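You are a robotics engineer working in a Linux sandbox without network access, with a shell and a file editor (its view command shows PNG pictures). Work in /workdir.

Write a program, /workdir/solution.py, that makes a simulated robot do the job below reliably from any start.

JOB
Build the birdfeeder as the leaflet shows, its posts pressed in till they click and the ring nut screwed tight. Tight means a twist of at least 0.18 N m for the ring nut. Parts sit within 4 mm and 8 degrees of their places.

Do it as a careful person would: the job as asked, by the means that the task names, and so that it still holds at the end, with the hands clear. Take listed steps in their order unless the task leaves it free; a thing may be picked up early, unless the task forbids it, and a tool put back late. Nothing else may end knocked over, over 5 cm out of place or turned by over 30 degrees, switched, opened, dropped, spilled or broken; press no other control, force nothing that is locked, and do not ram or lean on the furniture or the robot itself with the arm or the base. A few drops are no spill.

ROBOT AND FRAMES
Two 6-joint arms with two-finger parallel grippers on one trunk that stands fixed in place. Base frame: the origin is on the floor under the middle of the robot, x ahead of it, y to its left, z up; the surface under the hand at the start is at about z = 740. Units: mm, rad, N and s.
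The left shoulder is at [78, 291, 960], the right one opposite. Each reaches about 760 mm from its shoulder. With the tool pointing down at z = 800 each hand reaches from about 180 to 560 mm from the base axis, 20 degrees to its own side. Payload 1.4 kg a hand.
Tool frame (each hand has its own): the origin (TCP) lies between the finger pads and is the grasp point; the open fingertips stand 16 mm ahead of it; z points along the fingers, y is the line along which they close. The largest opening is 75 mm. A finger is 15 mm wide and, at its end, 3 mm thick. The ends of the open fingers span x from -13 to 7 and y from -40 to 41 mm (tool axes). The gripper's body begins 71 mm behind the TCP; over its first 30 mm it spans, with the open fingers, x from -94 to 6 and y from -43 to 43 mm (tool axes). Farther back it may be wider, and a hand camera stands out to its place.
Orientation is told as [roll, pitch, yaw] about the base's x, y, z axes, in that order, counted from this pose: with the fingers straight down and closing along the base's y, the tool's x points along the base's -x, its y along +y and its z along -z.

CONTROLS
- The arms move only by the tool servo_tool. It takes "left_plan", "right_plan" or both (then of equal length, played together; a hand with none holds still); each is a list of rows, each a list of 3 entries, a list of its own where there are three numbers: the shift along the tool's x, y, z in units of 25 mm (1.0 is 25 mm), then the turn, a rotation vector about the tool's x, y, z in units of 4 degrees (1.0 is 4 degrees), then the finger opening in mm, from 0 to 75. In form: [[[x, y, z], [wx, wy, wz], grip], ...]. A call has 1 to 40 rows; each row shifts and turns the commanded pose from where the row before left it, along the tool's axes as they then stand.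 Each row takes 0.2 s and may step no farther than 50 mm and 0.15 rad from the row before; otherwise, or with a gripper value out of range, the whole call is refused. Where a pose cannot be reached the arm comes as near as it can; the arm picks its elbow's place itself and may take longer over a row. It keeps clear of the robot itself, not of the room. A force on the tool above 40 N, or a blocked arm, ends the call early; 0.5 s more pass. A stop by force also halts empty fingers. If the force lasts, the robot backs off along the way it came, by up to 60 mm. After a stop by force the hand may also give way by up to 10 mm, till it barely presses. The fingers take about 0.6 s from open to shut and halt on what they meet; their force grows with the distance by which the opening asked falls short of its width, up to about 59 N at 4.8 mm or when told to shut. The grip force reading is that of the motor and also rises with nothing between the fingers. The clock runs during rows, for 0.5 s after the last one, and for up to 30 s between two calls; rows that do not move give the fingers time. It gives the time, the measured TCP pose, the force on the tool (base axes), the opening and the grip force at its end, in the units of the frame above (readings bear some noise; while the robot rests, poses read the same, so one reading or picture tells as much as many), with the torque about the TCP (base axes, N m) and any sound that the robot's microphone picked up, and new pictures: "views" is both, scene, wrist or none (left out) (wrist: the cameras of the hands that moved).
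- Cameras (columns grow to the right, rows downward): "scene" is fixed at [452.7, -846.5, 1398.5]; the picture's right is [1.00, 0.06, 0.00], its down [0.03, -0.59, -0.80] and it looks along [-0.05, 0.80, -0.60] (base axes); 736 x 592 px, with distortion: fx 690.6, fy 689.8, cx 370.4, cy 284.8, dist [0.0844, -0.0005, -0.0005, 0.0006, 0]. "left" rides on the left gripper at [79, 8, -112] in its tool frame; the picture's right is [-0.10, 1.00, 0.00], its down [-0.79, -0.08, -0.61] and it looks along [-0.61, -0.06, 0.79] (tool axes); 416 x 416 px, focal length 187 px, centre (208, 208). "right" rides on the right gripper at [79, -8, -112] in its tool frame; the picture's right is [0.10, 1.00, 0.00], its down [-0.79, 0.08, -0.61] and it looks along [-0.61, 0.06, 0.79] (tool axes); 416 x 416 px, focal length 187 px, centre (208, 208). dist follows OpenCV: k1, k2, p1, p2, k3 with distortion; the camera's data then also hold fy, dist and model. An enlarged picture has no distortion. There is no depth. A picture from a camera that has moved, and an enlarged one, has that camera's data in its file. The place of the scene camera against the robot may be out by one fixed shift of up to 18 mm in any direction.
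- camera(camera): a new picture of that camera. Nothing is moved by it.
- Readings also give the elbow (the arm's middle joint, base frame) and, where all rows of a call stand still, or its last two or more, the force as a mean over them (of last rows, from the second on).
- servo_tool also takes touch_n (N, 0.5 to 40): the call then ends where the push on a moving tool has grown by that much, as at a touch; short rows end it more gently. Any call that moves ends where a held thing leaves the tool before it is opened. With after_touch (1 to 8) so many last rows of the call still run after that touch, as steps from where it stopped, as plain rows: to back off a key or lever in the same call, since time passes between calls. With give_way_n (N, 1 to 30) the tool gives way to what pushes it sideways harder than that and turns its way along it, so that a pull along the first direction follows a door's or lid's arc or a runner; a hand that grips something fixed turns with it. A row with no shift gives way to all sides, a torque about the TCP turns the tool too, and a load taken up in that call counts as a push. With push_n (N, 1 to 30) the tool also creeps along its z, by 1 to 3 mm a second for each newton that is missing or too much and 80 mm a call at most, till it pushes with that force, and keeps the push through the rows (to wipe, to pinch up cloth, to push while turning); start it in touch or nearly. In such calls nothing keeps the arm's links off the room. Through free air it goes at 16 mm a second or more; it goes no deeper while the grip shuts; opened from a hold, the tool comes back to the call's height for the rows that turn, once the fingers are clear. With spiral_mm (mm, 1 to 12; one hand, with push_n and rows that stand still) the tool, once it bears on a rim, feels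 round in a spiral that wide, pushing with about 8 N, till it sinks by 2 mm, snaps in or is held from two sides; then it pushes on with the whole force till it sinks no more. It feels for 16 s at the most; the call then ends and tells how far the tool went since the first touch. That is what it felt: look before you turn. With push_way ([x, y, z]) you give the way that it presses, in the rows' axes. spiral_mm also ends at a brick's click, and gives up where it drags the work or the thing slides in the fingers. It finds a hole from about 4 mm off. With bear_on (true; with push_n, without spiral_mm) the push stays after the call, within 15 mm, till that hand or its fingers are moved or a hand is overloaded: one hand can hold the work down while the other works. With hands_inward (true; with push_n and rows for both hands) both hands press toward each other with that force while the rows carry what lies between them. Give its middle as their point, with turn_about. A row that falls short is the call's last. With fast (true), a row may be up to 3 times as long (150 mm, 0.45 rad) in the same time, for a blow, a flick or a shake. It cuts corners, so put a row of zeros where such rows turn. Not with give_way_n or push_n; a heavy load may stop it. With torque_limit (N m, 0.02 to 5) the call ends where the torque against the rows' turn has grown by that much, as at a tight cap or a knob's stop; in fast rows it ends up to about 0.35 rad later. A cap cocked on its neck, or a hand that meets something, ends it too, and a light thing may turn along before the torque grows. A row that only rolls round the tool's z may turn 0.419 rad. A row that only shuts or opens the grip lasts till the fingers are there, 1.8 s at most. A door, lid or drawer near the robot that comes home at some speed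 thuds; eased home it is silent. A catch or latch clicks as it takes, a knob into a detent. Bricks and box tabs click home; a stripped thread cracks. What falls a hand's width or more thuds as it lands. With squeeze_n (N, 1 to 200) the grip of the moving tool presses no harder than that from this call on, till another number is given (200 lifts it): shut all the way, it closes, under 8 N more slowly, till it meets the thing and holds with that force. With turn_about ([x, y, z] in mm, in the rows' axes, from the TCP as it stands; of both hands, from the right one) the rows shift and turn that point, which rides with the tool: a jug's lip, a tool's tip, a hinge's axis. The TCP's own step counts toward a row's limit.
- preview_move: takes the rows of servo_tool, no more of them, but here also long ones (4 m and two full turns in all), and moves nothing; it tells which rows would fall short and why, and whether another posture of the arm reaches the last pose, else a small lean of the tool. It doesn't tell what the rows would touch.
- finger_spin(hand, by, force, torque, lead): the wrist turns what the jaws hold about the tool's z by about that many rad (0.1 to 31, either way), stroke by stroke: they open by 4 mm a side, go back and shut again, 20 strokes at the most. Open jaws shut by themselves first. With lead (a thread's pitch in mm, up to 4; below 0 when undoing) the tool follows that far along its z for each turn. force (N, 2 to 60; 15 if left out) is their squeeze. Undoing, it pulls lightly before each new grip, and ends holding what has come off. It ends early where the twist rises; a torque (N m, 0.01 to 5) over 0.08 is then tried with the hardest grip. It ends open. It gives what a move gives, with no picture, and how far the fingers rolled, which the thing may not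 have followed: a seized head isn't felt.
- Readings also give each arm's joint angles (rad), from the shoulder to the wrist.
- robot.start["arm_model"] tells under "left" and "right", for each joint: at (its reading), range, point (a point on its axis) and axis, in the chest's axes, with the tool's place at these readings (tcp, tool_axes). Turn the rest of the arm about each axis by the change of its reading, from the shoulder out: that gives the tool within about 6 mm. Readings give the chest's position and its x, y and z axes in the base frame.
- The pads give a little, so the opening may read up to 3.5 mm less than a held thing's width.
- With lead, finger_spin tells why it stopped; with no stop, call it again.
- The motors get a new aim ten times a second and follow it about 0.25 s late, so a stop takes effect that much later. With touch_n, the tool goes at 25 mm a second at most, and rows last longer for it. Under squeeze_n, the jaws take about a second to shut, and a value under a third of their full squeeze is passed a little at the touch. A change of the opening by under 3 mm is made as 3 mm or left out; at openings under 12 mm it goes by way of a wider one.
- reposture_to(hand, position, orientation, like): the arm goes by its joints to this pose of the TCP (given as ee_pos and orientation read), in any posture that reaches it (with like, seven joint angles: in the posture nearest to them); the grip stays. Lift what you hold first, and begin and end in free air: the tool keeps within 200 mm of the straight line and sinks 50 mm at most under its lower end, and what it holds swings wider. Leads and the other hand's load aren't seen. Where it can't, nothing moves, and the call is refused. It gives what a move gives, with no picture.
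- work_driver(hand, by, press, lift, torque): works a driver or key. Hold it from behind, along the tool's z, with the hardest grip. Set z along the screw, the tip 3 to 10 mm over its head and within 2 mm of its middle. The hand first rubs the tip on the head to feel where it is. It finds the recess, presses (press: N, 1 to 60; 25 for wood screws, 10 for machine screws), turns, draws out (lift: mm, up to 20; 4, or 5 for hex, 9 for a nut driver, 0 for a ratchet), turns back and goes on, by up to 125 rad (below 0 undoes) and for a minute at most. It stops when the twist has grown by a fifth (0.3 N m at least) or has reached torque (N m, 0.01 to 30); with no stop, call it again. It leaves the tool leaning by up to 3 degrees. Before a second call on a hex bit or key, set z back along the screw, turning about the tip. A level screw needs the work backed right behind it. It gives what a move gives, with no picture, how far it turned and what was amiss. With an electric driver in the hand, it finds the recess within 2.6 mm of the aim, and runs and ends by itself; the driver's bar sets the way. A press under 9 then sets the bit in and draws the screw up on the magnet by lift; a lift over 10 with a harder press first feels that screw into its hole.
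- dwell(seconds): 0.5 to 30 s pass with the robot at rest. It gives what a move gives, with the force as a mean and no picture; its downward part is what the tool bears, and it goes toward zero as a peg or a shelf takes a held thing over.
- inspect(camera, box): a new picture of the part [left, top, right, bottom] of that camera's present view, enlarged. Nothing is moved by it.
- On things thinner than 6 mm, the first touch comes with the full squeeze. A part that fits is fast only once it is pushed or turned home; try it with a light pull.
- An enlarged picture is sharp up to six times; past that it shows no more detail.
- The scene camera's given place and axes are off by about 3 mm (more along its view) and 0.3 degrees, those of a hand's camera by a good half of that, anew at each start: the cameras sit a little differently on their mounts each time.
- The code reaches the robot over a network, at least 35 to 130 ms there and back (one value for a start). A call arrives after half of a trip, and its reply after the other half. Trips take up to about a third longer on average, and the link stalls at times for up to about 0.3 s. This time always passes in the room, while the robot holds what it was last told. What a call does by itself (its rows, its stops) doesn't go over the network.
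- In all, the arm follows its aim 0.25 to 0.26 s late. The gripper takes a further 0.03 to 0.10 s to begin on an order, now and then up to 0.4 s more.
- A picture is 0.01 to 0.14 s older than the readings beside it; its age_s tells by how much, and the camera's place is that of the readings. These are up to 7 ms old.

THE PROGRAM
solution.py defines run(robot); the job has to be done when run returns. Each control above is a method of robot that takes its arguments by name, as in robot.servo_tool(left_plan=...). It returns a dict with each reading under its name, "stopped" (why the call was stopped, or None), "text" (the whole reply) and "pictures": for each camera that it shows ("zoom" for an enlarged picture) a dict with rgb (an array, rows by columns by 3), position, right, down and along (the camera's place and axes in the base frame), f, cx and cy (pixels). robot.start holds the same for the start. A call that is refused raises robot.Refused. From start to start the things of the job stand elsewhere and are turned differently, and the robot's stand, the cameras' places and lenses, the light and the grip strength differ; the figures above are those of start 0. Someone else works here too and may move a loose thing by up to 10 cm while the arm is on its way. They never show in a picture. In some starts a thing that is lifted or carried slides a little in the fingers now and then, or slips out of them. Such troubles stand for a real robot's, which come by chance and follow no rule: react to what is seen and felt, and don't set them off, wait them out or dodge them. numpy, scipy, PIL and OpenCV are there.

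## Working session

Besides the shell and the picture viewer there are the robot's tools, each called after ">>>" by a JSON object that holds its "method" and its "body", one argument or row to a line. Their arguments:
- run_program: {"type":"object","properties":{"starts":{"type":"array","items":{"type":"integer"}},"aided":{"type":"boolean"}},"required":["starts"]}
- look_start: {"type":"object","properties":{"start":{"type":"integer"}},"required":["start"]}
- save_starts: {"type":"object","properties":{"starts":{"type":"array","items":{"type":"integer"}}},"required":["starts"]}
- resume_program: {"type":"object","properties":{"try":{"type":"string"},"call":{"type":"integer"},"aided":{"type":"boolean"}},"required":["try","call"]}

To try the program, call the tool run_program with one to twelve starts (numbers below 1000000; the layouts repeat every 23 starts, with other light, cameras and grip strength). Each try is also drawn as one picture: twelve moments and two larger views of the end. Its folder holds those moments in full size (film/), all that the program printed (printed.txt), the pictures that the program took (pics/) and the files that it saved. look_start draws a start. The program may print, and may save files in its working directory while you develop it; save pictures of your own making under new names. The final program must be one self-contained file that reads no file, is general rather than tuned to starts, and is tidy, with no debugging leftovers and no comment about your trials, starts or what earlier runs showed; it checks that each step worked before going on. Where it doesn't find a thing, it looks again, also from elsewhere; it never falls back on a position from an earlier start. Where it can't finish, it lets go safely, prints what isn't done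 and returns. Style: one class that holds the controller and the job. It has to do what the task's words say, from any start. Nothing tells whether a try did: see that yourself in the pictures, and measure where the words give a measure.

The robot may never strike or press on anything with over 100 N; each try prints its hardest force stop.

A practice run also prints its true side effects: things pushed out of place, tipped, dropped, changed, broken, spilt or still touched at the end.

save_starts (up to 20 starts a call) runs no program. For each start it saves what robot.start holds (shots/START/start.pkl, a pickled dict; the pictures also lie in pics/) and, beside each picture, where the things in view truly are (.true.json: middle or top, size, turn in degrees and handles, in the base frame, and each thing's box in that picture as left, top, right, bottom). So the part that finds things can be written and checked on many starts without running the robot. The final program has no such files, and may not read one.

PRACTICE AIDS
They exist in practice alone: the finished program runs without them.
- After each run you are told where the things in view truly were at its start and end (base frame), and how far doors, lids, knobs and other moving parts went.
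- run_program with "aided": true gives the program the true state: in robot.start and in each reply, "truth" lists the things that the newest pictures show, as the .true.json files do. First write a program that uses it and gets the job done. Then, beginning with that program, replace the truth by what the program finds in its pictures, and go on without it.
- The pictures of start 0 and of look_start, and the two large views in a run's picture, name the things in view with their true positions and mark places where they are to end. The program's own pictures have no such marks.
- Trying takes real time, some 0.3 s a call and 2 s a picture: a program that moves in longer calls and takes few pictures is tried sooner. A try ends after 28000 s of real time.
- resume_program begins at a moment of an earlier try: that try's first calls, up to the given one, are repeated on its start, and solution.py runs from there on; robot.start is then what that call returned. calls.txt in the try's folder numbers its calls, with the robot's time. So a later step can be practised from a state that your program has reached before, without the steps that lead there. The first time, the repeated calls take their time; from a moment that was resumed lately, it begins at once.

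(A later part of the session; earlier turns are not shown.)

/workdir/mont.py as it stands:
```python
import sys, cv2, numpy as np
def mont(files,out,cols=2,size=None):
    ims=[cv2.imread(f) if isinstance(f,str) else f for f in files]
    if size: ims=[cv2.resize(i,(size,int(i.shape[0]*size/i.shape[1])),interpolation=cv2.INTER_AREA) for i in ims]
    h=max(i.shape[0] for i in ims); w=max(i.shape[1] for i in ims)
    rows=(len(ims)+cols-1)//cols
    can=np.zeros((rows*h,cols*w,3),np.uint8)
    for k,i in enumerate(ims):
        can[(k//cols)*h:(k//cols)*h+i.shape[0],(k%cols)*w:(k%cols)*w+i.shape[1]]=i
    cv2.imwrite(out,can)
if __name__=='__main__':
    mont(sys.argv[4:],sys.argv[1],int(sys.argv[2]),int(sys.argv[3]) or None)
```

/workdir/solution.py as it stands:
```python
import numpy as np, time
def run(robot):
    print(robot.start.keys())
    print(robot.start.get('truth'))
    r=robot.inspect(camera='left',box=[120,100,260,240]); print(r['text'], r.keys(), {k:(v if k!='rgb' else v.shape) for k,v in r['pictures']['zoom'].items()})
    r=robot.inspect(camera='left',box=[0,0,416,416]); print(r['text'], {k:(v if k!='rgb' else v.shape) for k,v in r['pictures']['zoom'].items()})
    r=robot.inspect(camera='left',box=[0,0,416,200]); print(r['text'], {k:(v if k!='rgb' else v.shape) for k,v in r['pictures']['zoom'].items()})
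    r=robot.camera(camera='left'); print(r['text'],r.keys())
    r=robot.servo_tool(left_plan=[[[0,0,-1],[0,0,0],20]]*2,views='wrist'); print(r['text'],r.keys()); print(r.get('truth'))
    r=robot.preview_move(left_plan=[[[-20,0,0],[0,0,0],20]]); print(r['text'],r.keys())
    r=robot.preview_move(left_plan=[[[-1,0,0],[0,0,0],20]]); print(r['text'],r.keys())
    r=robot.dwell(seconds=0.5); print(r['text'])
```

```bash
cd /workdir; grep -v "'name'" runs/005_start1/printed.txt | cut -c1-400 | head -40; d=runs/005_start1/pics; ls $d; python3 mont.py pics/a.png 3 0 $d/001_zoom.png $d/002_zoom.png $d/004_left.png $d/005_left.png
```

```text
dict_keys(['stopped', 'text', 't', 'left_ee_pos', 'left_orientation', 'left_contact_force', 'left_torque', 'left_width', 'left_finger_force', 'left_joint angles', 'left_elbow', 'right_ee_pos', 'right_orientation', 'right_contact_force', 'right_torque', 'right_width', 'right_finger_force', 'right_joint angles', 'right_elbow', 'chest position', 'chest axes', 'truth', 'pictures', 'arm_model'])
2.97 times; it has an f, cx and cy of its own dict_keys(['stopped', 'text', '2.97 times; it has an f, cx and cy of its own', 'truth', 'pictures']) {'position': array([ 236.4,  120.9, 1071.7]), 'right': array([ 0.1018,  0.9947, -0.0076]), 'down': array([ 0.787 , -0.0759,  0.6123]), 'along': array([ 0.6085, -0.0682, -0.7906]), 'f': 556.9, 'cx': 261.5, 'cy': 320.9, 'age_s': 0.035, 'rgb': (416, 416, 3
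1.00 times; it has an f, cx and cy of its own {'position': array([ 236.4,  120.9, 1071.7]), 'right': array([ 0.1017,  0.9947, -0.0076]), 'down': array([ 0.787 , -0.0758,  0.6123]), 'along': array([ 0.6085, -0.0683, -0.7906]), 'f': 187.4, 'cx': 208.0, 'cy': 208.0, 'age_s': 0.025, 'rgb': (416, 416, 3)}
1.00 times; it has an f, cx and cy of its own {'position': array([ 236.4,  120.9, 1071.7]), 'right': array([ 0.1017,  0.9947, -0.0077]), 'down': array([ 0.787 , -0.0758,  0.6123]), 'along': array([ 0.6085, -0.0683, -0.7906]), 'f': 187.4, 'cx': 208.0, 'cy': 208.0, 'age_s': 0.025, 'rgb': (416, 416, 3)}
taken dict_keys(['stopped', 'text', 'taken', 'truth', 'pictures'])
t: 1.9
left_ee_pos: [314.6, 110.9, 1009.6]
left_orientation: [-0.01, -0.004, -0.007]
left_contact_force: [-3.2, 1.8, -2.6]
left_torque: [0.0, -0.04, 0.02]
left_width: 19.7
left_finger_force: 0.1
left_joint angles: [0.562, 0.318, 0.0, 1.337, 1.478, 1.564, 0.555]
left_elbow: [146.9, 245.0, 1211.1]
right_ee_pos: [251.1, -479.1, 959.1]
right_orientation: [-0.009, 0.002, -0.005]
right_contact_force: [0.0, -0.6, 0.2]
right_torque: [-0.01, 0.01, 0.0]
right_width: 74.9
right_finger_force: 0.1
right_joint angles: [-0.646, 0.089, 0.0, 1.815, 1.234, 1.578, -0.641]
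right_elbow: [95.0, -325.9, 1223.0]
left joints allow a turn about the tool's z of: [2.793, -1.396]
chest position: [0.0, -0.1, 960.1]
chest axes: [[1.0, 0.0, 0.0], [0.0, 1.0, 0.0], [0.0, 0.0, 1.0]] dict_keys(['stopped', 'text', 't', 'left_ee_pos', 'left_orientation', 'left_contact_force', 'left_torque', 'left_width', 'left_finger_force', 'left_joint angles', 'left_elbow', 'right_ee_pos', 'right_orientation', 'right_contact_force', 'right_torque', 'right_width', 'right_finger_force', 'right_joint angles', 'right_elbow', "left joi
left hand would fall short: row 1 (row 1: joint 4 at its end (1 is at the shoulder); short by 461.0 mm and 0.0 rad; no clear posture reaches the last pose from here) dict_keys(['stopped', 'text', 'left hand would fall short', 'truth', 'pictures'])
every row is in reach dict_keys(['stopped', 'text', 'every row is in reach', 'truth', 'pictures'])
t: 3.1
left_ee_pos: [314.6, 110.9, 1009.7]
left_orientation: [-0.01, -0.004, -0.007]
left_contact_force: [-2.1, 1.2, -0.8]
left_mean force: [-2.86, 1.98, -1.6]
left_torque: [-0.04, -0.03, 0.0]
left_width: 19.7
left_finger_force: 0.2
left_joint angles: [0.562, 0.318, 0.0, 1.337, 1.478, 1.564, 0.555]
left_elbow: [146.9, 245.0, 1211.1]
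right_ee_pos: [251.1, -479.1, 959.1]
right_orientation: [-0.009, 0.002, -0.005]
right_contact_force: [0.4, -1.2, -0.3]
000_left.json
000_left.png
000_right.json
000_right.png
000_scene.json
000_scene.png
001_zoom.json
001_zoom.png
002_zoom.json
002_zoom.png
003_zoom.json
003_zoom.png
004_left.json
004_left.png
005_left.json
005_left.png
```

View /workdir/pics/a.png

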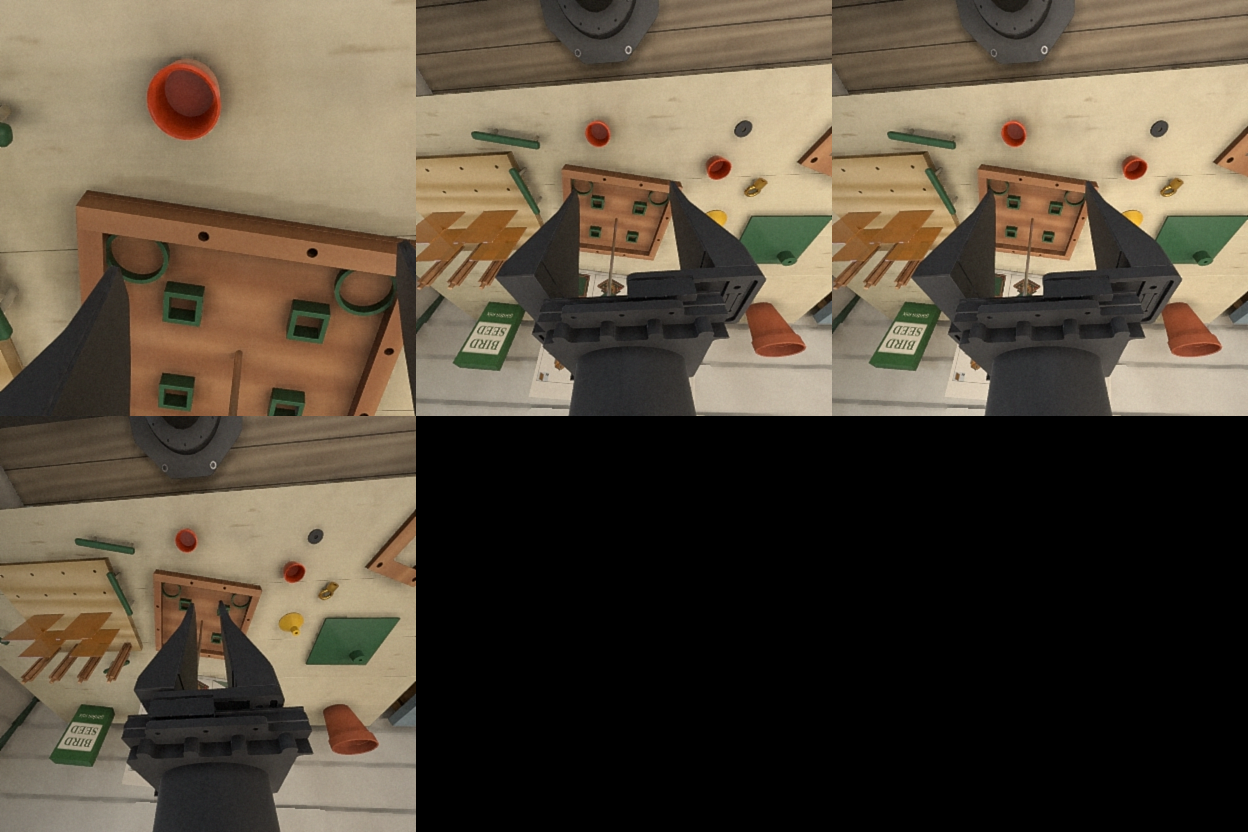

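```bash
cd /workdir; mkdir -p dev; cat > dev/k0.py <<'E'
import pickle, numpy as np
from scipy.spatial.transform import Rotation as Rot
np.set_printoptions(precision=3,suppress=True,linewidth=150)
for i in (0,1,5):
  s=pickle.load(open(f'shots/{i}/start.pkl','rb'))
  for h in ('left','right'):
    m=s['arm_model'][h]
    idx=[0,1,3,4,5,6]
    q=np.array(m['at'])[idx]; P=np.array(m['point'])[idx]; A=np.array(m['axis'])[idx]; A/=np.linalg.norm(A,axis=1)[:,None]
    t=np.array(m['tcp']); R=np.array(m['tool_axes']).T
    q0=np.array([0,0,np.pi/2,np.pi/2,np.pi/2,0])
    for j in range(6):
        Rj=Rot.from_rotvec(A[j]*(q0[j]-q[j])).as_matrix()
        for k in range(j+1,6):
            P[k]=P[j]+Rj@(P[k]-P[j]); A[k]=Rj@A[k]
        t=P[j]+Rj@(t-P[j]); R=Rj@R
    print(i,h); print(np.hstack([P,A]) if i==0 else ''); print(t,R.ravel())
E
python3 dev/k0.py
```

```text
0 left
[[ 60.    300.    -40.9     0.      0.     -1.   ]
 [ 79.994 300.007   0.      0.      1.      0.   ]
 [ 79.991 299.984 263.98    0.      1.     -0.   ]
 [324.979 299.948 323.998   0.      1.     -0.   ]
 [364.526 300.042 250.025   1.     -0.     -0.   ]
 [324.967 300.013 214.697   0.     -0.      1.   ]]
[280.936 299.979  83.707] [-1.  0. -0.  0.  1.  0.  0. -0. -1.]
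0 right
[[  60.    -300.     -40.9      0.       0.       1.   ]
 [  79.942 -299.973    0.      -0.       1.       0.   ]
 [  80.001 -299.965  264.027   -0.       1.       0.   ]
 [ 324.989 -299.934  324.033   -0.       1.       0.   ]
 [ 364.448 -299.99   249.995   -1.      -0.      -0.   ]
 [ 324.964 -300.021  214.731    0.       0.      -1.   ]]
[ 281.044 -299.98    83.668] [-1. -0.  0. -0.  1.  0. -0.  0. -1.]
1 left

[281.001 299.969  83.661] [-1. -0. -0. -0.  1.  0.  0.  0. -1.]
1 right

[ 281.012 -300.033   83.728] [-1.  0.  0.  0.  1.  0.  0.  0. -1.]
5 left

[281.015 300.014  83.706] [-1. -0.  0. -0.  1. -0. -0. -0. -1.]
5 right

[ 280.976 -300.012   83.685] [-1.  0. -0.  0.  1.  0.  0. -0. -1.]
```

```bash
cd /workdir; cat > dev/kin.py <<'E'
import numpy as np
from scipy.spatial.transform import Rotation as Rot
R0=np.diag([-1.,1,-1])
def rx(a): c,s=np.cos(a),np.sin(a); return np.array([[1,0,0],[0,c,-s],[0,s,c]])
def ry(a): c,s=np.cos(a),np.sin(a); return np.array([[c,0,s],[0,1,0],[-s,0,c]])
def rz(a): c,s=np.cos(a),np.sin(a); return np.array([[c,-s,0],[s,c,0],[0,0,1]])
LO=np.array([-2.583,-1.536,0.035,-1.536,0.035,-2.059]); HI=np.array([3.019,2.059,3.054,1.536,3.107,2.059])
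def fk(h,q):
    s=1 if h=='left' else -1
    A=rz(-s*q[0]); p=np.array([60,300*s,960.])+A@[20,0,0]
    B=A@ry(q[1]); p=p+B@[0,0,264]
    C=B@ry(q[2]-np.pi/2); p=p+C@[245,0,60]
    D=C@ry(q[3]-np.pi/2); p=p+D@[0,0,-74]
    E=D@rx(s*(q[4]-np.pi/2))@rz(s*q[5])
    return p+E@[-44,0,-166.3],E@R0
def ik(h,p,R):
    s=1 if h=='left' else -1
    W=p+R@[-44,0,-166.3]-[60,300*s,960]
    az=np.arctan2(W[1],W[0])
    M=rz(-az)@R@R0
    phi=np.arctan2(M[0,2],M[2,2]); a5=-np.arcsin(np.clip(M[1,2],-1,1)); a6=np.arctan2(M[1,0],M[1,1])
    r=np.hypot(W[0],W[1])-20+74*np.sin(phi); z=W[2]+74*np.cos(phi)
    l1,l2=264,np.hypot(245,60); d=np.hypot(r,z)
    c=(d*d-l1*l1-l2*l2)/(2*l1*l2)
    if abs(c)>1: return None
    e=np.arccos(c)
    q2=np.arctan2(r,z)-np.arctan2(l2*np.sin(e),l1+l2*np.cos(e))
    q3=e+np.arctan2(60,245)
    return np.array([-s*az,q2,q3,phi+np.pi-q2-q3,np.pi/2+s*a5,s*a6])
def margin(h,p,R):
    q=ik(h,np.array(p,float),R)
    if q is None: return -1
    lo=LO.copy(); lo[2]=0.4
    return min((q-lo).min(),(HI-q).min())
def tool(yaw,tilt): return rz(yaw)@ry(-tilt)@R0
if __name__=='__main__':
    q=np.array([0.483, 0.178, 1.546, 1.417, 1.567, 0.478]); p,R=fk('left',q); print(p,ik('left',p,R))
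    q=np.array([-0.579, 0.084,1.822, 1.232, 1.578, -0.576]); p,R=fk('right',q); print(p,ik('right',p,R))
    for r,z in ((424,990),(510,990),(510,1025),(510,860),(570,860),(620,790)):
        print('r',r,'z',z)
        for t in range(-90,91,15):
            print('%4d '%t+''.join('#' if margin('left',[60+r,300,z],tool(np.radians(y),np.radians(t)))>0.05 else '.' for y in range(-180,181,5)))
E
python3 dev/kin.py
```

```text
[ 297.48345983  151.88922508 1001.49266335] [0.483 0.178 1.546 1.417 1.567 0.478]
[ 261.52200944 -461.80595781  958.8801175 ] [-0.579  0.084  1.822  1.232  1.578 -0.576]
r 424 z 990
 -90 .........................................................................
 -75 ............###...........................................###............
 -60 ...........#####.........................................#####...........
 -45 ...........######.......................................######...........
 -30 ...........######.......................................######...........
 -15 ............#####.......................................#####............
   0 .........................................................................
  15 ......................#############################......................
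  30 .....................###############################.....................
  45 .....................###############################.....................
  60 .....................###############################.....................
  75 ......................#############################......................
  90 ........................#########################........................
r 510 z 990
 -90 .........................................................................
 -75 .............##...........................................##.............
 -60 ............###...........................................###............
 -45 ............###...........................................###............
 -30 ............##.............................................##............
 -15 .........................................................................
   0 .........................................................................
  15 .........................................................................
  30 ..........................#####################..........................
  45 .......................###########################.......................
  60 ......................#############################......................
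  75 ......................#############################......................
  90 .......................###########################.......................
r 510 z 1025
 -90 .........................................................................
 -75 .............##...........................................##.............
 -60 ............###...........................................###............
 -45 ............##.............................................##............
 -30 ............#...............................................#............
 -15 .........................................................................
   0 .........................................................................
  15 .........................................................................
  30 ...............................###########...............................
  45 ........................#########################........................
  60 .......................###########################.......................
  75 ......................#############################......................
  90 .......................###########################.......................
r 510 z 860
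 -90 .........................................................................
 -75 .............###.........................................###.............
 -60 ............#####.......................................#####............
 -45 ............#####.......................................#####............
 -30 ............######.....................................######............
 -15 ............######.....................................######............
   0 .............######...................................######.............
  15 ..................#####################################..................
  30 ...................###################################...................
  45 ....................#################################....................
  60 ....................#################################....................
  75 .....................###############################.....................
  90 .......................#########.........#########.......................
r 570 z 860
 -90 .........................................................................
 -75 ..............#...........................................#..............
 -60 .............##...........................................##.............
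 -45 ............##.............................................##............
 -30 ............##.............................................##............
 -15 .........................................................................
   0 .........................................................................
  15 .........................................................................
  30 ...........................###################...........................
  45 .......................###########################.......................
  60 ......................#############################......................
  75 ......................#############################......................
  90 .......................###########################.......................
r 620 z 790
 -90 .........................................................................
 -75 .........................................................................
 -60 .........................................................................
 -45 .........................................................................
 -30 .........................................................................
 -15 .........................................................................
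   0 .........................................................................
  15 .........................................................................
  30 .........................................................................
  45 ...........................###################...........................
  60 ........................#########################........................
  75 .......................###########################.......................
  90 .......................###########################.......................
```

```bash
cd /workdir; cat > dev/lib0.py <<'E'
import numpy as np, pickle, time, os
from scipy.spatial.transform import Rotation as Rot
np.set_printoptions(precision=2,suppress=True,linewidth=170)
E
sed -n '3,/^def tool/p' dev/kin.py >> dev/lib0.py; cat >> dev/lib0.py <<'E'
def rv(R): return Rot.from_matrix(R).as_rotvec()
def ex(w): return Rot.from_rotvec(w).as_matrix()
class B:
    def __init__(s,robot):
        s.r=robot; s.last=robot.start; s.grip={'left':75,'right':75}; s.log=[]
        s.cmd={h:s.pose(h) for h in ('left','right')}
    def pose(s,h):
        return np.array(s.last[h+'_ee_pos']),Rot.from_euler('xyz',s.last[h+'_orientation']).as_matrix()@R0
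    def q(s,h): return np.array(s.last[h+'_joint angles'])[[0,1,3,4,5,6]]
    def rows(s,a,b,g,step=30,ang=0.12):
        w=rv(a[1].T@b[1]); n=int(max(1,np.ceil(np.linalg.norm(b[0]-a[0])/step),np.ceil(np.linalg.norm(w)/ang)))
        return [[list((a[1]@ex(w*k/n)).T@(b[0]-a[0])/n/25),list(np.degrees(w/n)/4),g] for k in range(n)]
    def go(s,h,p,R=None,g=None,step=30,hold=0,frm='cmd',**k):
        if g is not None: s.grip[h]=g
        if R is None: R=s.cmd[h][1]
        p=np.array(p,float)
        a=s.cmd[h] if frm=='cmd' else s.pose(h)
        rows=s.rows(a,(p,R),s.grip[h],step)+[[[0,0,0],[0,0,0],s.grip[h]]]*hold
        s.last=s.r.servo_tool(**{h+'_plan':rows},**k); s.cmd[h]=(p,R)
        m=s.pose(h)
        print(h[0],'t',s.last['t'],'to',p,'err',m[0]-p,np.degrees(rv(m[1]@R.T)),'F',s.last[h+'_contact_force'],'w',s.last[h+'_width'],s.last['stopped'] or '')
        return s.last
    def shot(s,h,box=None,tag=''):
        r=s.r.camera(camera=h) if box is None else s.r.inspect(camera=h,box=[float(b) for b in box])
        pic=r['pictures'][h if box is None else 'zoom']
        s.log.append(dict(cam=h,pic=pic,tag=tag,last={k:v for k,v in s.last.items() if k not in('pictures','text')}))
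        return pic
    def save(s): pickle.dump(s.log,open('log.pkl','wb'))
E
cat dev/lib0.py - > solution.py <<'E'
def run(robot):
    print(os.getcwd(), os.path.exists('/workdir/dev'))
    b=B(robot); h='left'
    b.go(h,[330,200,980],tool(-0.3,0))
    for i in range(2): b.go(h,[330,200,980])
    for d in (0.3,0.6,1,1.5,2,3,5,4.5,4,3,2,0): b.go(h,[330+d,200,980])
    for d in (0.3,0.6,1,2,3,2.5,2,0): b.go(h,[330,200+d,980])
    for d in (0.3,0.6,1,2,3,2.5,2,0): b.go(h,[330,200,980+d])
    b.go(h,[450,250,930],tool(-0.5,0.6))
    for i in range(2): b.go(h,[450,250,930])
    for d in (0.3,0.6,1,1.5,2,3,5,4.5,4,3,2,0): b.go(h,[450+d,250,930])
    b.go(h,[450,250,930],hold=10)
    print(b.last['text'])
    b.go(h,[420,230,880],tool(-0.5,0.6),g=0)
    b.go(h,[440,200,800],tool(-0.5,0.6),g=0)
    b.go(h,[440,230,760],tool(-1.0,0.6),g=0)
    b.go(h,[470,170,760],touch_n=25,step=5)
    print(b.last['text'])
    b.shot('scene')
E
```

```text
(no output)
```

>>> {"method": "run_program", "body": {
  "starts": [1]
}}

```text
start 1: the program ran to its end; ended at 49 s after 52 calls; force stops 0; side effects: birds base is still touched; picture: runs/006_start1/film.png
truly, at the start (base frame, mm): birdfeeder base middle [513.0, 71.0, 851.0], turned -102.0 degrees; seed cone middle [531.0, 294.0, 761.0], turned -78.0 degrees; amber pane middle [523.0, -183.0, 798.0], turned -90.0 degrees; bird perch middle [415.0, -94.0, 761.0], turned -174.0 degrees; amber pane middle [523.0, -307.0, 798.0], turned -90.0 degrees; bird perch middle [513.0, -497.0, 761.0], turned 49.0 degrees; amber pane middle [471.0, -183.0, 798.0], turned -90.0 degrees; bird perch middle [651.0, -195.0, 761.0], turned 116.0 degrees; amber pane middle [471.0, -307.0, 798.0], turned -90.0 degrees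; bird perch middle [315.0, -86.0, 761.0], turned -103.0 degrees; jelly cup middle [318.0, 60.0, 753.0], turned 82.0 degrees; jelly cup middle [390.0, 266.0, 753.0], turned 48.0 degrees; top frame middle [362.0, 489.0, 746.0], turned -22.0 degrees; birdfeeder roof middle [603.0, 452.0, 773.0], turned 88.0 degrees; roof washer middle [329.0, 297.0, 742.0], turned 50.0 degrees; corner post middle [580.0, -140.0, 812.0], turned -90.0 degrees
truly, at the end (base frame, mm): birdfeeder base middle [520.0, 40.0, 851.0], turned -101.0 degrees; seed cone middle [531.0, 294.0, 761.0], turned -78.0 degrees; amber pane middle [523.0, -183.0, 798.0], turned -90.0 degrees; bird perch middle [415.0, -94.0, 761.0], turned -174.0 degrees; amber pane middle [523.0, -307.0, 798.0], turned -90.0 degrees; bird perch middle [513.0, -497.0, 761.0], turned 49.0 degrees; amber pane middle [471.0, -183.0, 798.0], turned -90.0 degrees; bird perch middle [651.0, -195.0, 761.0], turned 116.0 degrees; amber pane middle [471.0, -307.0, 798.0], turned -90.0 degrees; bird perch middle [315.0, -86.0, 761.0], turned -103.0 degrees; jelly cup middle [318.0, 60.0, 753.0], turned 82.0 degrees; jelly cup middle [390.0, 266.0, 753.0], turned 48.0 degrees; top frame middle [362.0, 489.0, 746.0], turned -22.0 degrees; birdfeeder roof middle [603.0, 452.0, 773.0], turned 88.0 degrees; roof washer middle [329.0, 297.0, 742.0], turned 50.0 degrees; corner post middle [580.0, -140.0, 812.0], turned -90.0 degrees
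.1  1.  -0.3] [0.32 0.28 0.33] F [-0.4, -0.2, -0.2] w 74.9 
l t 36.0 to [454. 250. 930.] err [-0.6  0.7 -0.9] [0.3  0.36 0.29] F [3.0, 0.0, 1.0] w 74.9 
l t 36.8 to [453. 250. 930.] err [ 0.3  0.7 -1. ] [0.36 0.46 0.29] F [3.1, 0.1, 0.4] w 74.9 
l t 37.6 to [452. 250. 930.] err [-0.2  1.1 -0.5] [0.3  0.36 0.29] F [2.8, 0.1, -0.1] w 74.9 
l t 38.4 to [450. 250. 930.] err [ 0.   0.8 -0.8] [0.36 0.46 0.29] F [2.7, 0.1, 0.5] w 74.9 
l t 41.2 to [450. 250. 930.] err [-0.1  0.8 -0.9] [0.36 0.46 0.29] F [3.0, -0.7, -0.7] w 74.9 
t: 41.2
left_ee_pos: [449.9, 250.8, 929.1]
left_orientation: [0.002, -0.59, -0.496]
left_contact_force: [3.0, -0.7, -0.7]
left_mean force: [3.0, -0.13, 0.32]
left_torque: [0.01, 0.0, 0.03]
left_width: 74.9
left_finger_force: 0.0
left_joint angles: [0.066, 0.15, 0.0, 1.927, 0.518, 1.339, -0.363]
left_elbow: [119.1, 296.0, 1221.0]
right_ee_pos: [251.1, -479.1, 959.2]
right_orientation: [-0.009, 0.002, -0.005]
right_contact_force: [-0.1, -0.1, -0.7]
right_mean force: [0.15, -0.09, -0.15]
right_torque: [0.04, 0.0, 0.0]
right_width: 74.9
right_finger_force: 0.2
right_joint angles: [-0.646, 0.089, 0.0, 1.815, 1.234, 1.578, -0.641]
right_elbow: [95.0, -325.9, 1223.0]
left joints allow a turn about the tool's z of: [1.745, -2.443]
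chest position: [0.0, -0.1, 960.1]
chest axes: [[1.0, 0.0, 0.0], [0.0, 1.0, 0.0], [0.0, 0.0, 1.0]]
l t 42.4 to [420. 230. 880.] err [-0.6  0.9 -1.1] [ 0.22  0.4  -0.23] F [4.1, -0.8, 0.3] w 0.0 
l t 43.6 to [440. 200. 800.] err [-1.1  0.5  1.8] [ 0.17  0.1  -0.39] F [-1.2, 0.0, 2.5] w 0.0 
l t 45.3 to [440. 230. 760.] err [0.7 0.9 1. ] [ 0.18 -0.28  0.23] F [-3.8, -0.4, 1.3] w 0.0 
l t 48.7 to [470. 170. 760.] err [0.4 5.7 0.3] [ 0.92 -0.6  -0.01] F [-4.1, 2.1, 2.1] w 0.0 
t: 48.7
left_ee_pos: [470.4, 175.7, 760.3]
left_orientation: [0.021, -0.592, -1.012]
left_contact_force: [-4.1, 2.1, 2.1]
left_torque: [0.0, -0.03, -0.05]
left_width: 0.0
left_finger_force: 44.6
left_joint angles: [0.206, 0.644, 0.0, 1.97, 0.077, 1.173, -0.709]
left_elbow: [235.0, 263.9, 1171.1]
right_ee_pos: [251.1, -479.1, 959.2]
right_orientation: [-0.009, 0.002, -0.005]
right_contact_force: [0.1, -0.1, 0.1]
right_torque: [-0.02, -0.03, 0.01]
right_width: 74.9
right_finger_force: 0.0
right_joint angles: [-0.646, 0.089, 0.0, 1.815, 1.234, 1.578, -0.641]
right_elbow: [95.0, -325.9, 1223.0]
left joints allow a turn about the tool's z of: [1.396, -2.793]
chest position: [0.0, -0.1, 960.1]
chest axes: [[1.0, 0.0, 0.0], [0.0, 1.0, 0.0], [0.0, 0.0, 1.0]]
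```

```bash
cd /workdir; head -45 runs/006_start1/printed.txt
```

```text
/workdir/runs/006_start1 True
l t 1.4 to [330. 200. 980.] err [ 0.3 -1.7 -0.7] [-0.14 -0.08  0.23] F [1.0, -0.7, -1.3] w 74.9 
l t 2.2 to [330. 200. 980.] err [ 0.4 -1.7 -0.7] [-0.14 -0.08  0.23] F [0.8, -0.7, -0.7] w 74.9 
l t 3.0 to [330. 200. 980.] err [ 0.4 -1.7 -0.7] [-0.14 -0.08  0.23] F [1.2, 0.6, 0.2] w 74.9 
l t 3.8 to [330.3 200.  980. ] err [ 0.4 -1.2 -0.6] [-0.14 -0.08  0.29] F [-0.8, -0.3, -0.8] w 74.9 
l t 4.6 to [330.6 200.  980. ] err [ 0.2 -1.2 -0.6] [-0.14 -0.08  0.29] F [0.4, -0.4, -0.7] w 74.9 
l t 5.4 to [331. 200. 980.] err [ 0.4 -0.6 -0.3] [-0.14 -0.08  0.29] F [-1.6, 0.2, -1.1] w 74.9 
l t 6.2 to [331.5 200.  980. ] err [ 0.1 -0.3 -0.4] [-0.16 -0.13  0.17] F [0.3, -0.4, 0.5] w 74.9 
l t 7.0 to [332. 200. 980.] err [ 0.6 -0.6  0.7] [-0.19 -0.24  0.17] F [0.6, -0.6, -0.3] w 74.9 
l t 7.8 to [333. 200. 980.] err [ 0.7 -0.8  0.5] [-0.16 -0.13  0.17] F [-2.8, 0.1, -0.8] w 74.9 
l t 8.6 to [335. 200. 980.] err [ 0.5 -0.9  0.5] [-0.16 -0.13  0.17] F [-4.4, 1.4, -1.7] w 74.9 
l t 9.4 to [334.5 200.  980. ] err [ 0.9 -0.8  0.5] [-0.19 -0.24  0.17] F [2.3, -0.1, 1.0] w 74.9 
l t 10.2 to [334. 200. 980.] err [ 1.4 -0.8  0.5] [-0.16 -0.13  0.17] F [1.7, -0.8, 0.4] w 74.9 
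l t 11.0 to [333. 200. 980.] err [ 1.1 -0.5 -0.1] [-0.14 -0.08  0.06] F [2.4, -1.8, 1.6] w 74.9 
l t 11.8 to [332. 200. 980.] err [ 0.8 -0.3  0.1] [-0.14 -0.08  0.06] F [2.9, -2.2, 1.0] w 74.9 
l t 12.6 to [330. 200. 980.] err [ 0.4 -0.3  0. ] [-0.08  0.14  0.  ] F [4.2, -1.8, 2.0] w 74.9 
l t 13.4 to [330.  200.3 980. ] err [ 0.  -0.2 -0.5] [-0.06  0.2   0.  ] F [3.2, -0.6, 0.7] w 74.9 
l t 14.2 to [330.  200.6 980. ] err [0.1 0.  0.1] [-0.08  0.14  0.11] F [2.9, -1.5, 1.1] w 74.9 
l t 15.0 to [330. 201. 980.] err [ 0.2 -0.1 -0.1] [-0.08  0.14  0.11] F [-2.2, 1.3, -1.9] w 74.9 
l t 15.8 to [330. 202. 980.] err [-0.3  0.  -0.3] [-0.04  0.25  0.23] F [3.6, -2.2, 0.6] w 74.9 
l t 16.6 to [330. 203. 980.] err [-0.1 -0.2 -0.7] [-0.04  0.25  0.23] F [2.6, -1.3, -0.2] w 74.9 
l t 17.4 to [330.  202.5 980. ] err [-0.1  0.3 -0.7] [0.07 0.22 0.23] F [3.9, -1.3, 0.7] w 74.9 
l t 18.2 to [330. 202. 980.] err [-0.9  0.1 -0.9] [0.08 0.27 0.11] F [0.4, 0.7, -0.4] w 74.9 
l t 19.0 to [330. 200. 980.] err [-0.7  0.5 -0.7] [-0.06  0.2  -0.23] F [0.0, 0.7, 0.1] w 74.9 
l t 19.8 to [330.  200.  980.3] err [-0.1  0.8 -0.5] [-0.08  0.14 -0.11] F [-1.9, 0.1, -1.7] w 74.9 
l t 20.6 to [330.  200.  980.6] err [ 0.   0.8 -0.8] [-0.11  0.03 -0.11] F [-1.5, -0.4, -0.2] w 74.9 
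l t 21.4 to [330. 200. 981.] err [ 0.3  0.1 -0.5] [-0.14 -0.08 -0.23] F [-2.0, 1.0, -1.9] w 74.9 
l t 22.2 to [330. 200. 982.] err [ 0.3  0.1 -0.6] [-0.14 -0.08 -0.23] F [0.3, 0.6, -1.0] w 74.9 
l t 23.0 to [330. 200. 983.] err [ 0.7  0.  -0.1] [-0.16 -0.13 -0.23] F [-2.4, 1.5, -2.7] w 74.9 
l t 23.8 to [330.  200.  982.5] err [0.8 0.  0.4] [-0.19 -0.24 -0.23] F [-2.3, 0.9, -1.5] w 74.9 
l t 24.6 to [330. 200. 982.] err [0.4 0.  0.4] [-0.16 -0.13 -0.23] F [1.9, 0.2, 0.4] w 74.9 
l t 25.4 to [330. 200. 980.] err [0.4 0.2 1.2] [-0.11  0.03 -0.23] F [0.8, -0.6, 0.7] w 74.9 
l t 27.2 to [450. 250. 930.] err [-0.4  0.8  0.8] [0.27 0.31 0.29] F [-1.1, -0.1, 1.9] w 74.9 
l t 28.0 to [450. 250. 930.] err [-0.4  0.9  0.7] [0.27 0.31 0.41] F [-0.3, -0.3, 1.9] w 74.9 
l t 28.8 to [450. 250. 930.] err [-0.4  0.9  0.7] [0.27 0.31 0.41] F [-0.1, 0.0, 1.3] w 74.9 
l t 29.6 to [450.3 250.  930. ] err [-0.8  0.9  0.6] [0.27 0.31 0.41] F [0.1, 0.2, 2.4] w 74.9 
l t 30.4 to [450.6 250.  930. ] err [-1.3  1.3 -0.4] [0.36 0.46 0.41] F [-1.7, 0.0, -0.3] w 74.9 
l t 31.2 to [451. 250. 930.] err [-1.6  1.3 -0.4] [0.36 0.46 0.41] F [-2.1, -0.3, 0.2] w 74.9 
l t 32.0 to [451.5 250.  930. ] err [-1.3  1.  -0.9] [0.36 0.46 0.41] F [-2.6, 0.7, -1.6] w 74.9 
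l t 32.8 to [452. 250. 930.] err [-0.7  1.1 -0.1] [0.33 0.41 0.29] F [-2.8, -0.4, -1.1] w 74.9 
l t 33.6 to [453. 250. 930.] err [-1.7  1.1 -0.1] [0.33 0.41 0.29] F [-2.2, 0.7, 0.0] w 74.9 
l t 34.4 to [455. 250. 930.] err [-0.5  1.  -0.4] [0.41 0.36 0.36] F [-2.9, 0.9, -0.8] w 74.9 
l t 35.2 to [454.5 250.  930. ] err [-0.1  1.  -0.3] [0.32 0.28 0.33] F [-0.4, -0.2, -0.2] w 74.9 
l t 36.0 to [454. 250. 930.] err [-0.6  0.7 -0.9] [0.3  0.36 0.29] F [3.0, 0.0, 1.0] w 74.9 
l t 36.8 to [453. 250. 930.] err [ 0.3  0.7 -1. ] [0.36 0.46 0.29] F [3.1, 0.1, 0.4] w 74.9 
```

```bash
cd /workdir; cat >> dev/lib0.py <<'E'
CAM={'left':np.array([79,8,-112.]),'right':np.array([79,-8,-112.])}
def campose(pic): return np.array(pic['position'],float),np.array([pic['right'],pic['down'],pic['along']],float).T
def proj(pic,P,pose=None):
    c,R=pose or campose(pic); X=(np.array(P,float)-c)@R
    return X[...,:2]/X[...,2:]*pic['f']+[pic['cx'],pic['cy']]
def pathok(h,a,b,n=12):
    w=rv(a[1].T@b[1])
    return all(margin(h,a[0]+(b[0]-a[0])*t,a[1]@ex(w*t))>0.05 for t in np.linspace(0,1,n))
E
cat dev/lib0.py - > solution.py <<'E'
def run(robot):
    b=B(robot); rng=np.random.default_rng(int(robot.start['left_ee_pos'][0]))
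    base=[t for t in robot.start['truth'] if 'base' in t['name']][0]; c=np.array(base['centre']); c[2]=740
    b.log.append(base)
    t0=time.time()
    b.go('left',[260,250,990],tool(0,0))
    for h,s in (('left',1),('right',-1)):
        if h=='right': b.go('right',[260,-300,990],tool(0,0))
        n=0
        while n<22:
            p=np.array([rng.uniform(230,480),s*rng.uniform(-40,420),rng.uniform(900,1040)])
            if h=='right': p[2]=max(p[2],950)
            az=np.arctan2(c[1]-p[1],c[0]-p[0]); R=tool(az+rng.uniform(-0.9,0.9),rng.uniform(-0.1,0.9))
            a=b.cmd[h]
            if not pathok(h,a,(p,R)): continue
            w=rv(a[1].T@R); ok=True
            for t in np.linspace(0,1,15):
                pp=a[0]+(p-a[0])*t; RR=a[1]@ex(w*t)
                for off,rad in (([0,0,0],70),([-44,0,-80],100),([79,0,-112],60)):
                    x=pp+RR@off
                    if np.hypot(*(x-c)[:2])<rad+20 and x[2]<962+rad*0.7: ok=False
                    if x[0]<190 and x[2]<990: ok=False
            if not ok: continue
            cam=p+R@CAM[h]; al=R@[-0.61,0,0.79]; v=c-cam; v/=np.linalg.norm(v)
            if v@al<0.8 or v@(R@[0.79,0,0.61])<0.05: continue
            b.go(h,p,R,hold=1,g=75)
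            pic=b.shot(h,tag='full')
            P=np.array([c+rz(np.radians(base['yaw']))@[x,y,0] for x in(-115,115) for y in (-115,115)])
            uv=proj(pic,P); m=(uv.max(0)+uv.min(0))/2; r=(uv.max(0)-uv.min(0)).max()/2+15
            b.shot(h,np.clip([m[0]-r,m[1]-r,m[0]+r,m[1]+r],0,416),'zoom')
            n+=1
        b.go(h,[260,s*300,1000],tool(0,0.1))
    print('real',time.time()-t0)
    b.save()
E
```

```text
(no output)
```

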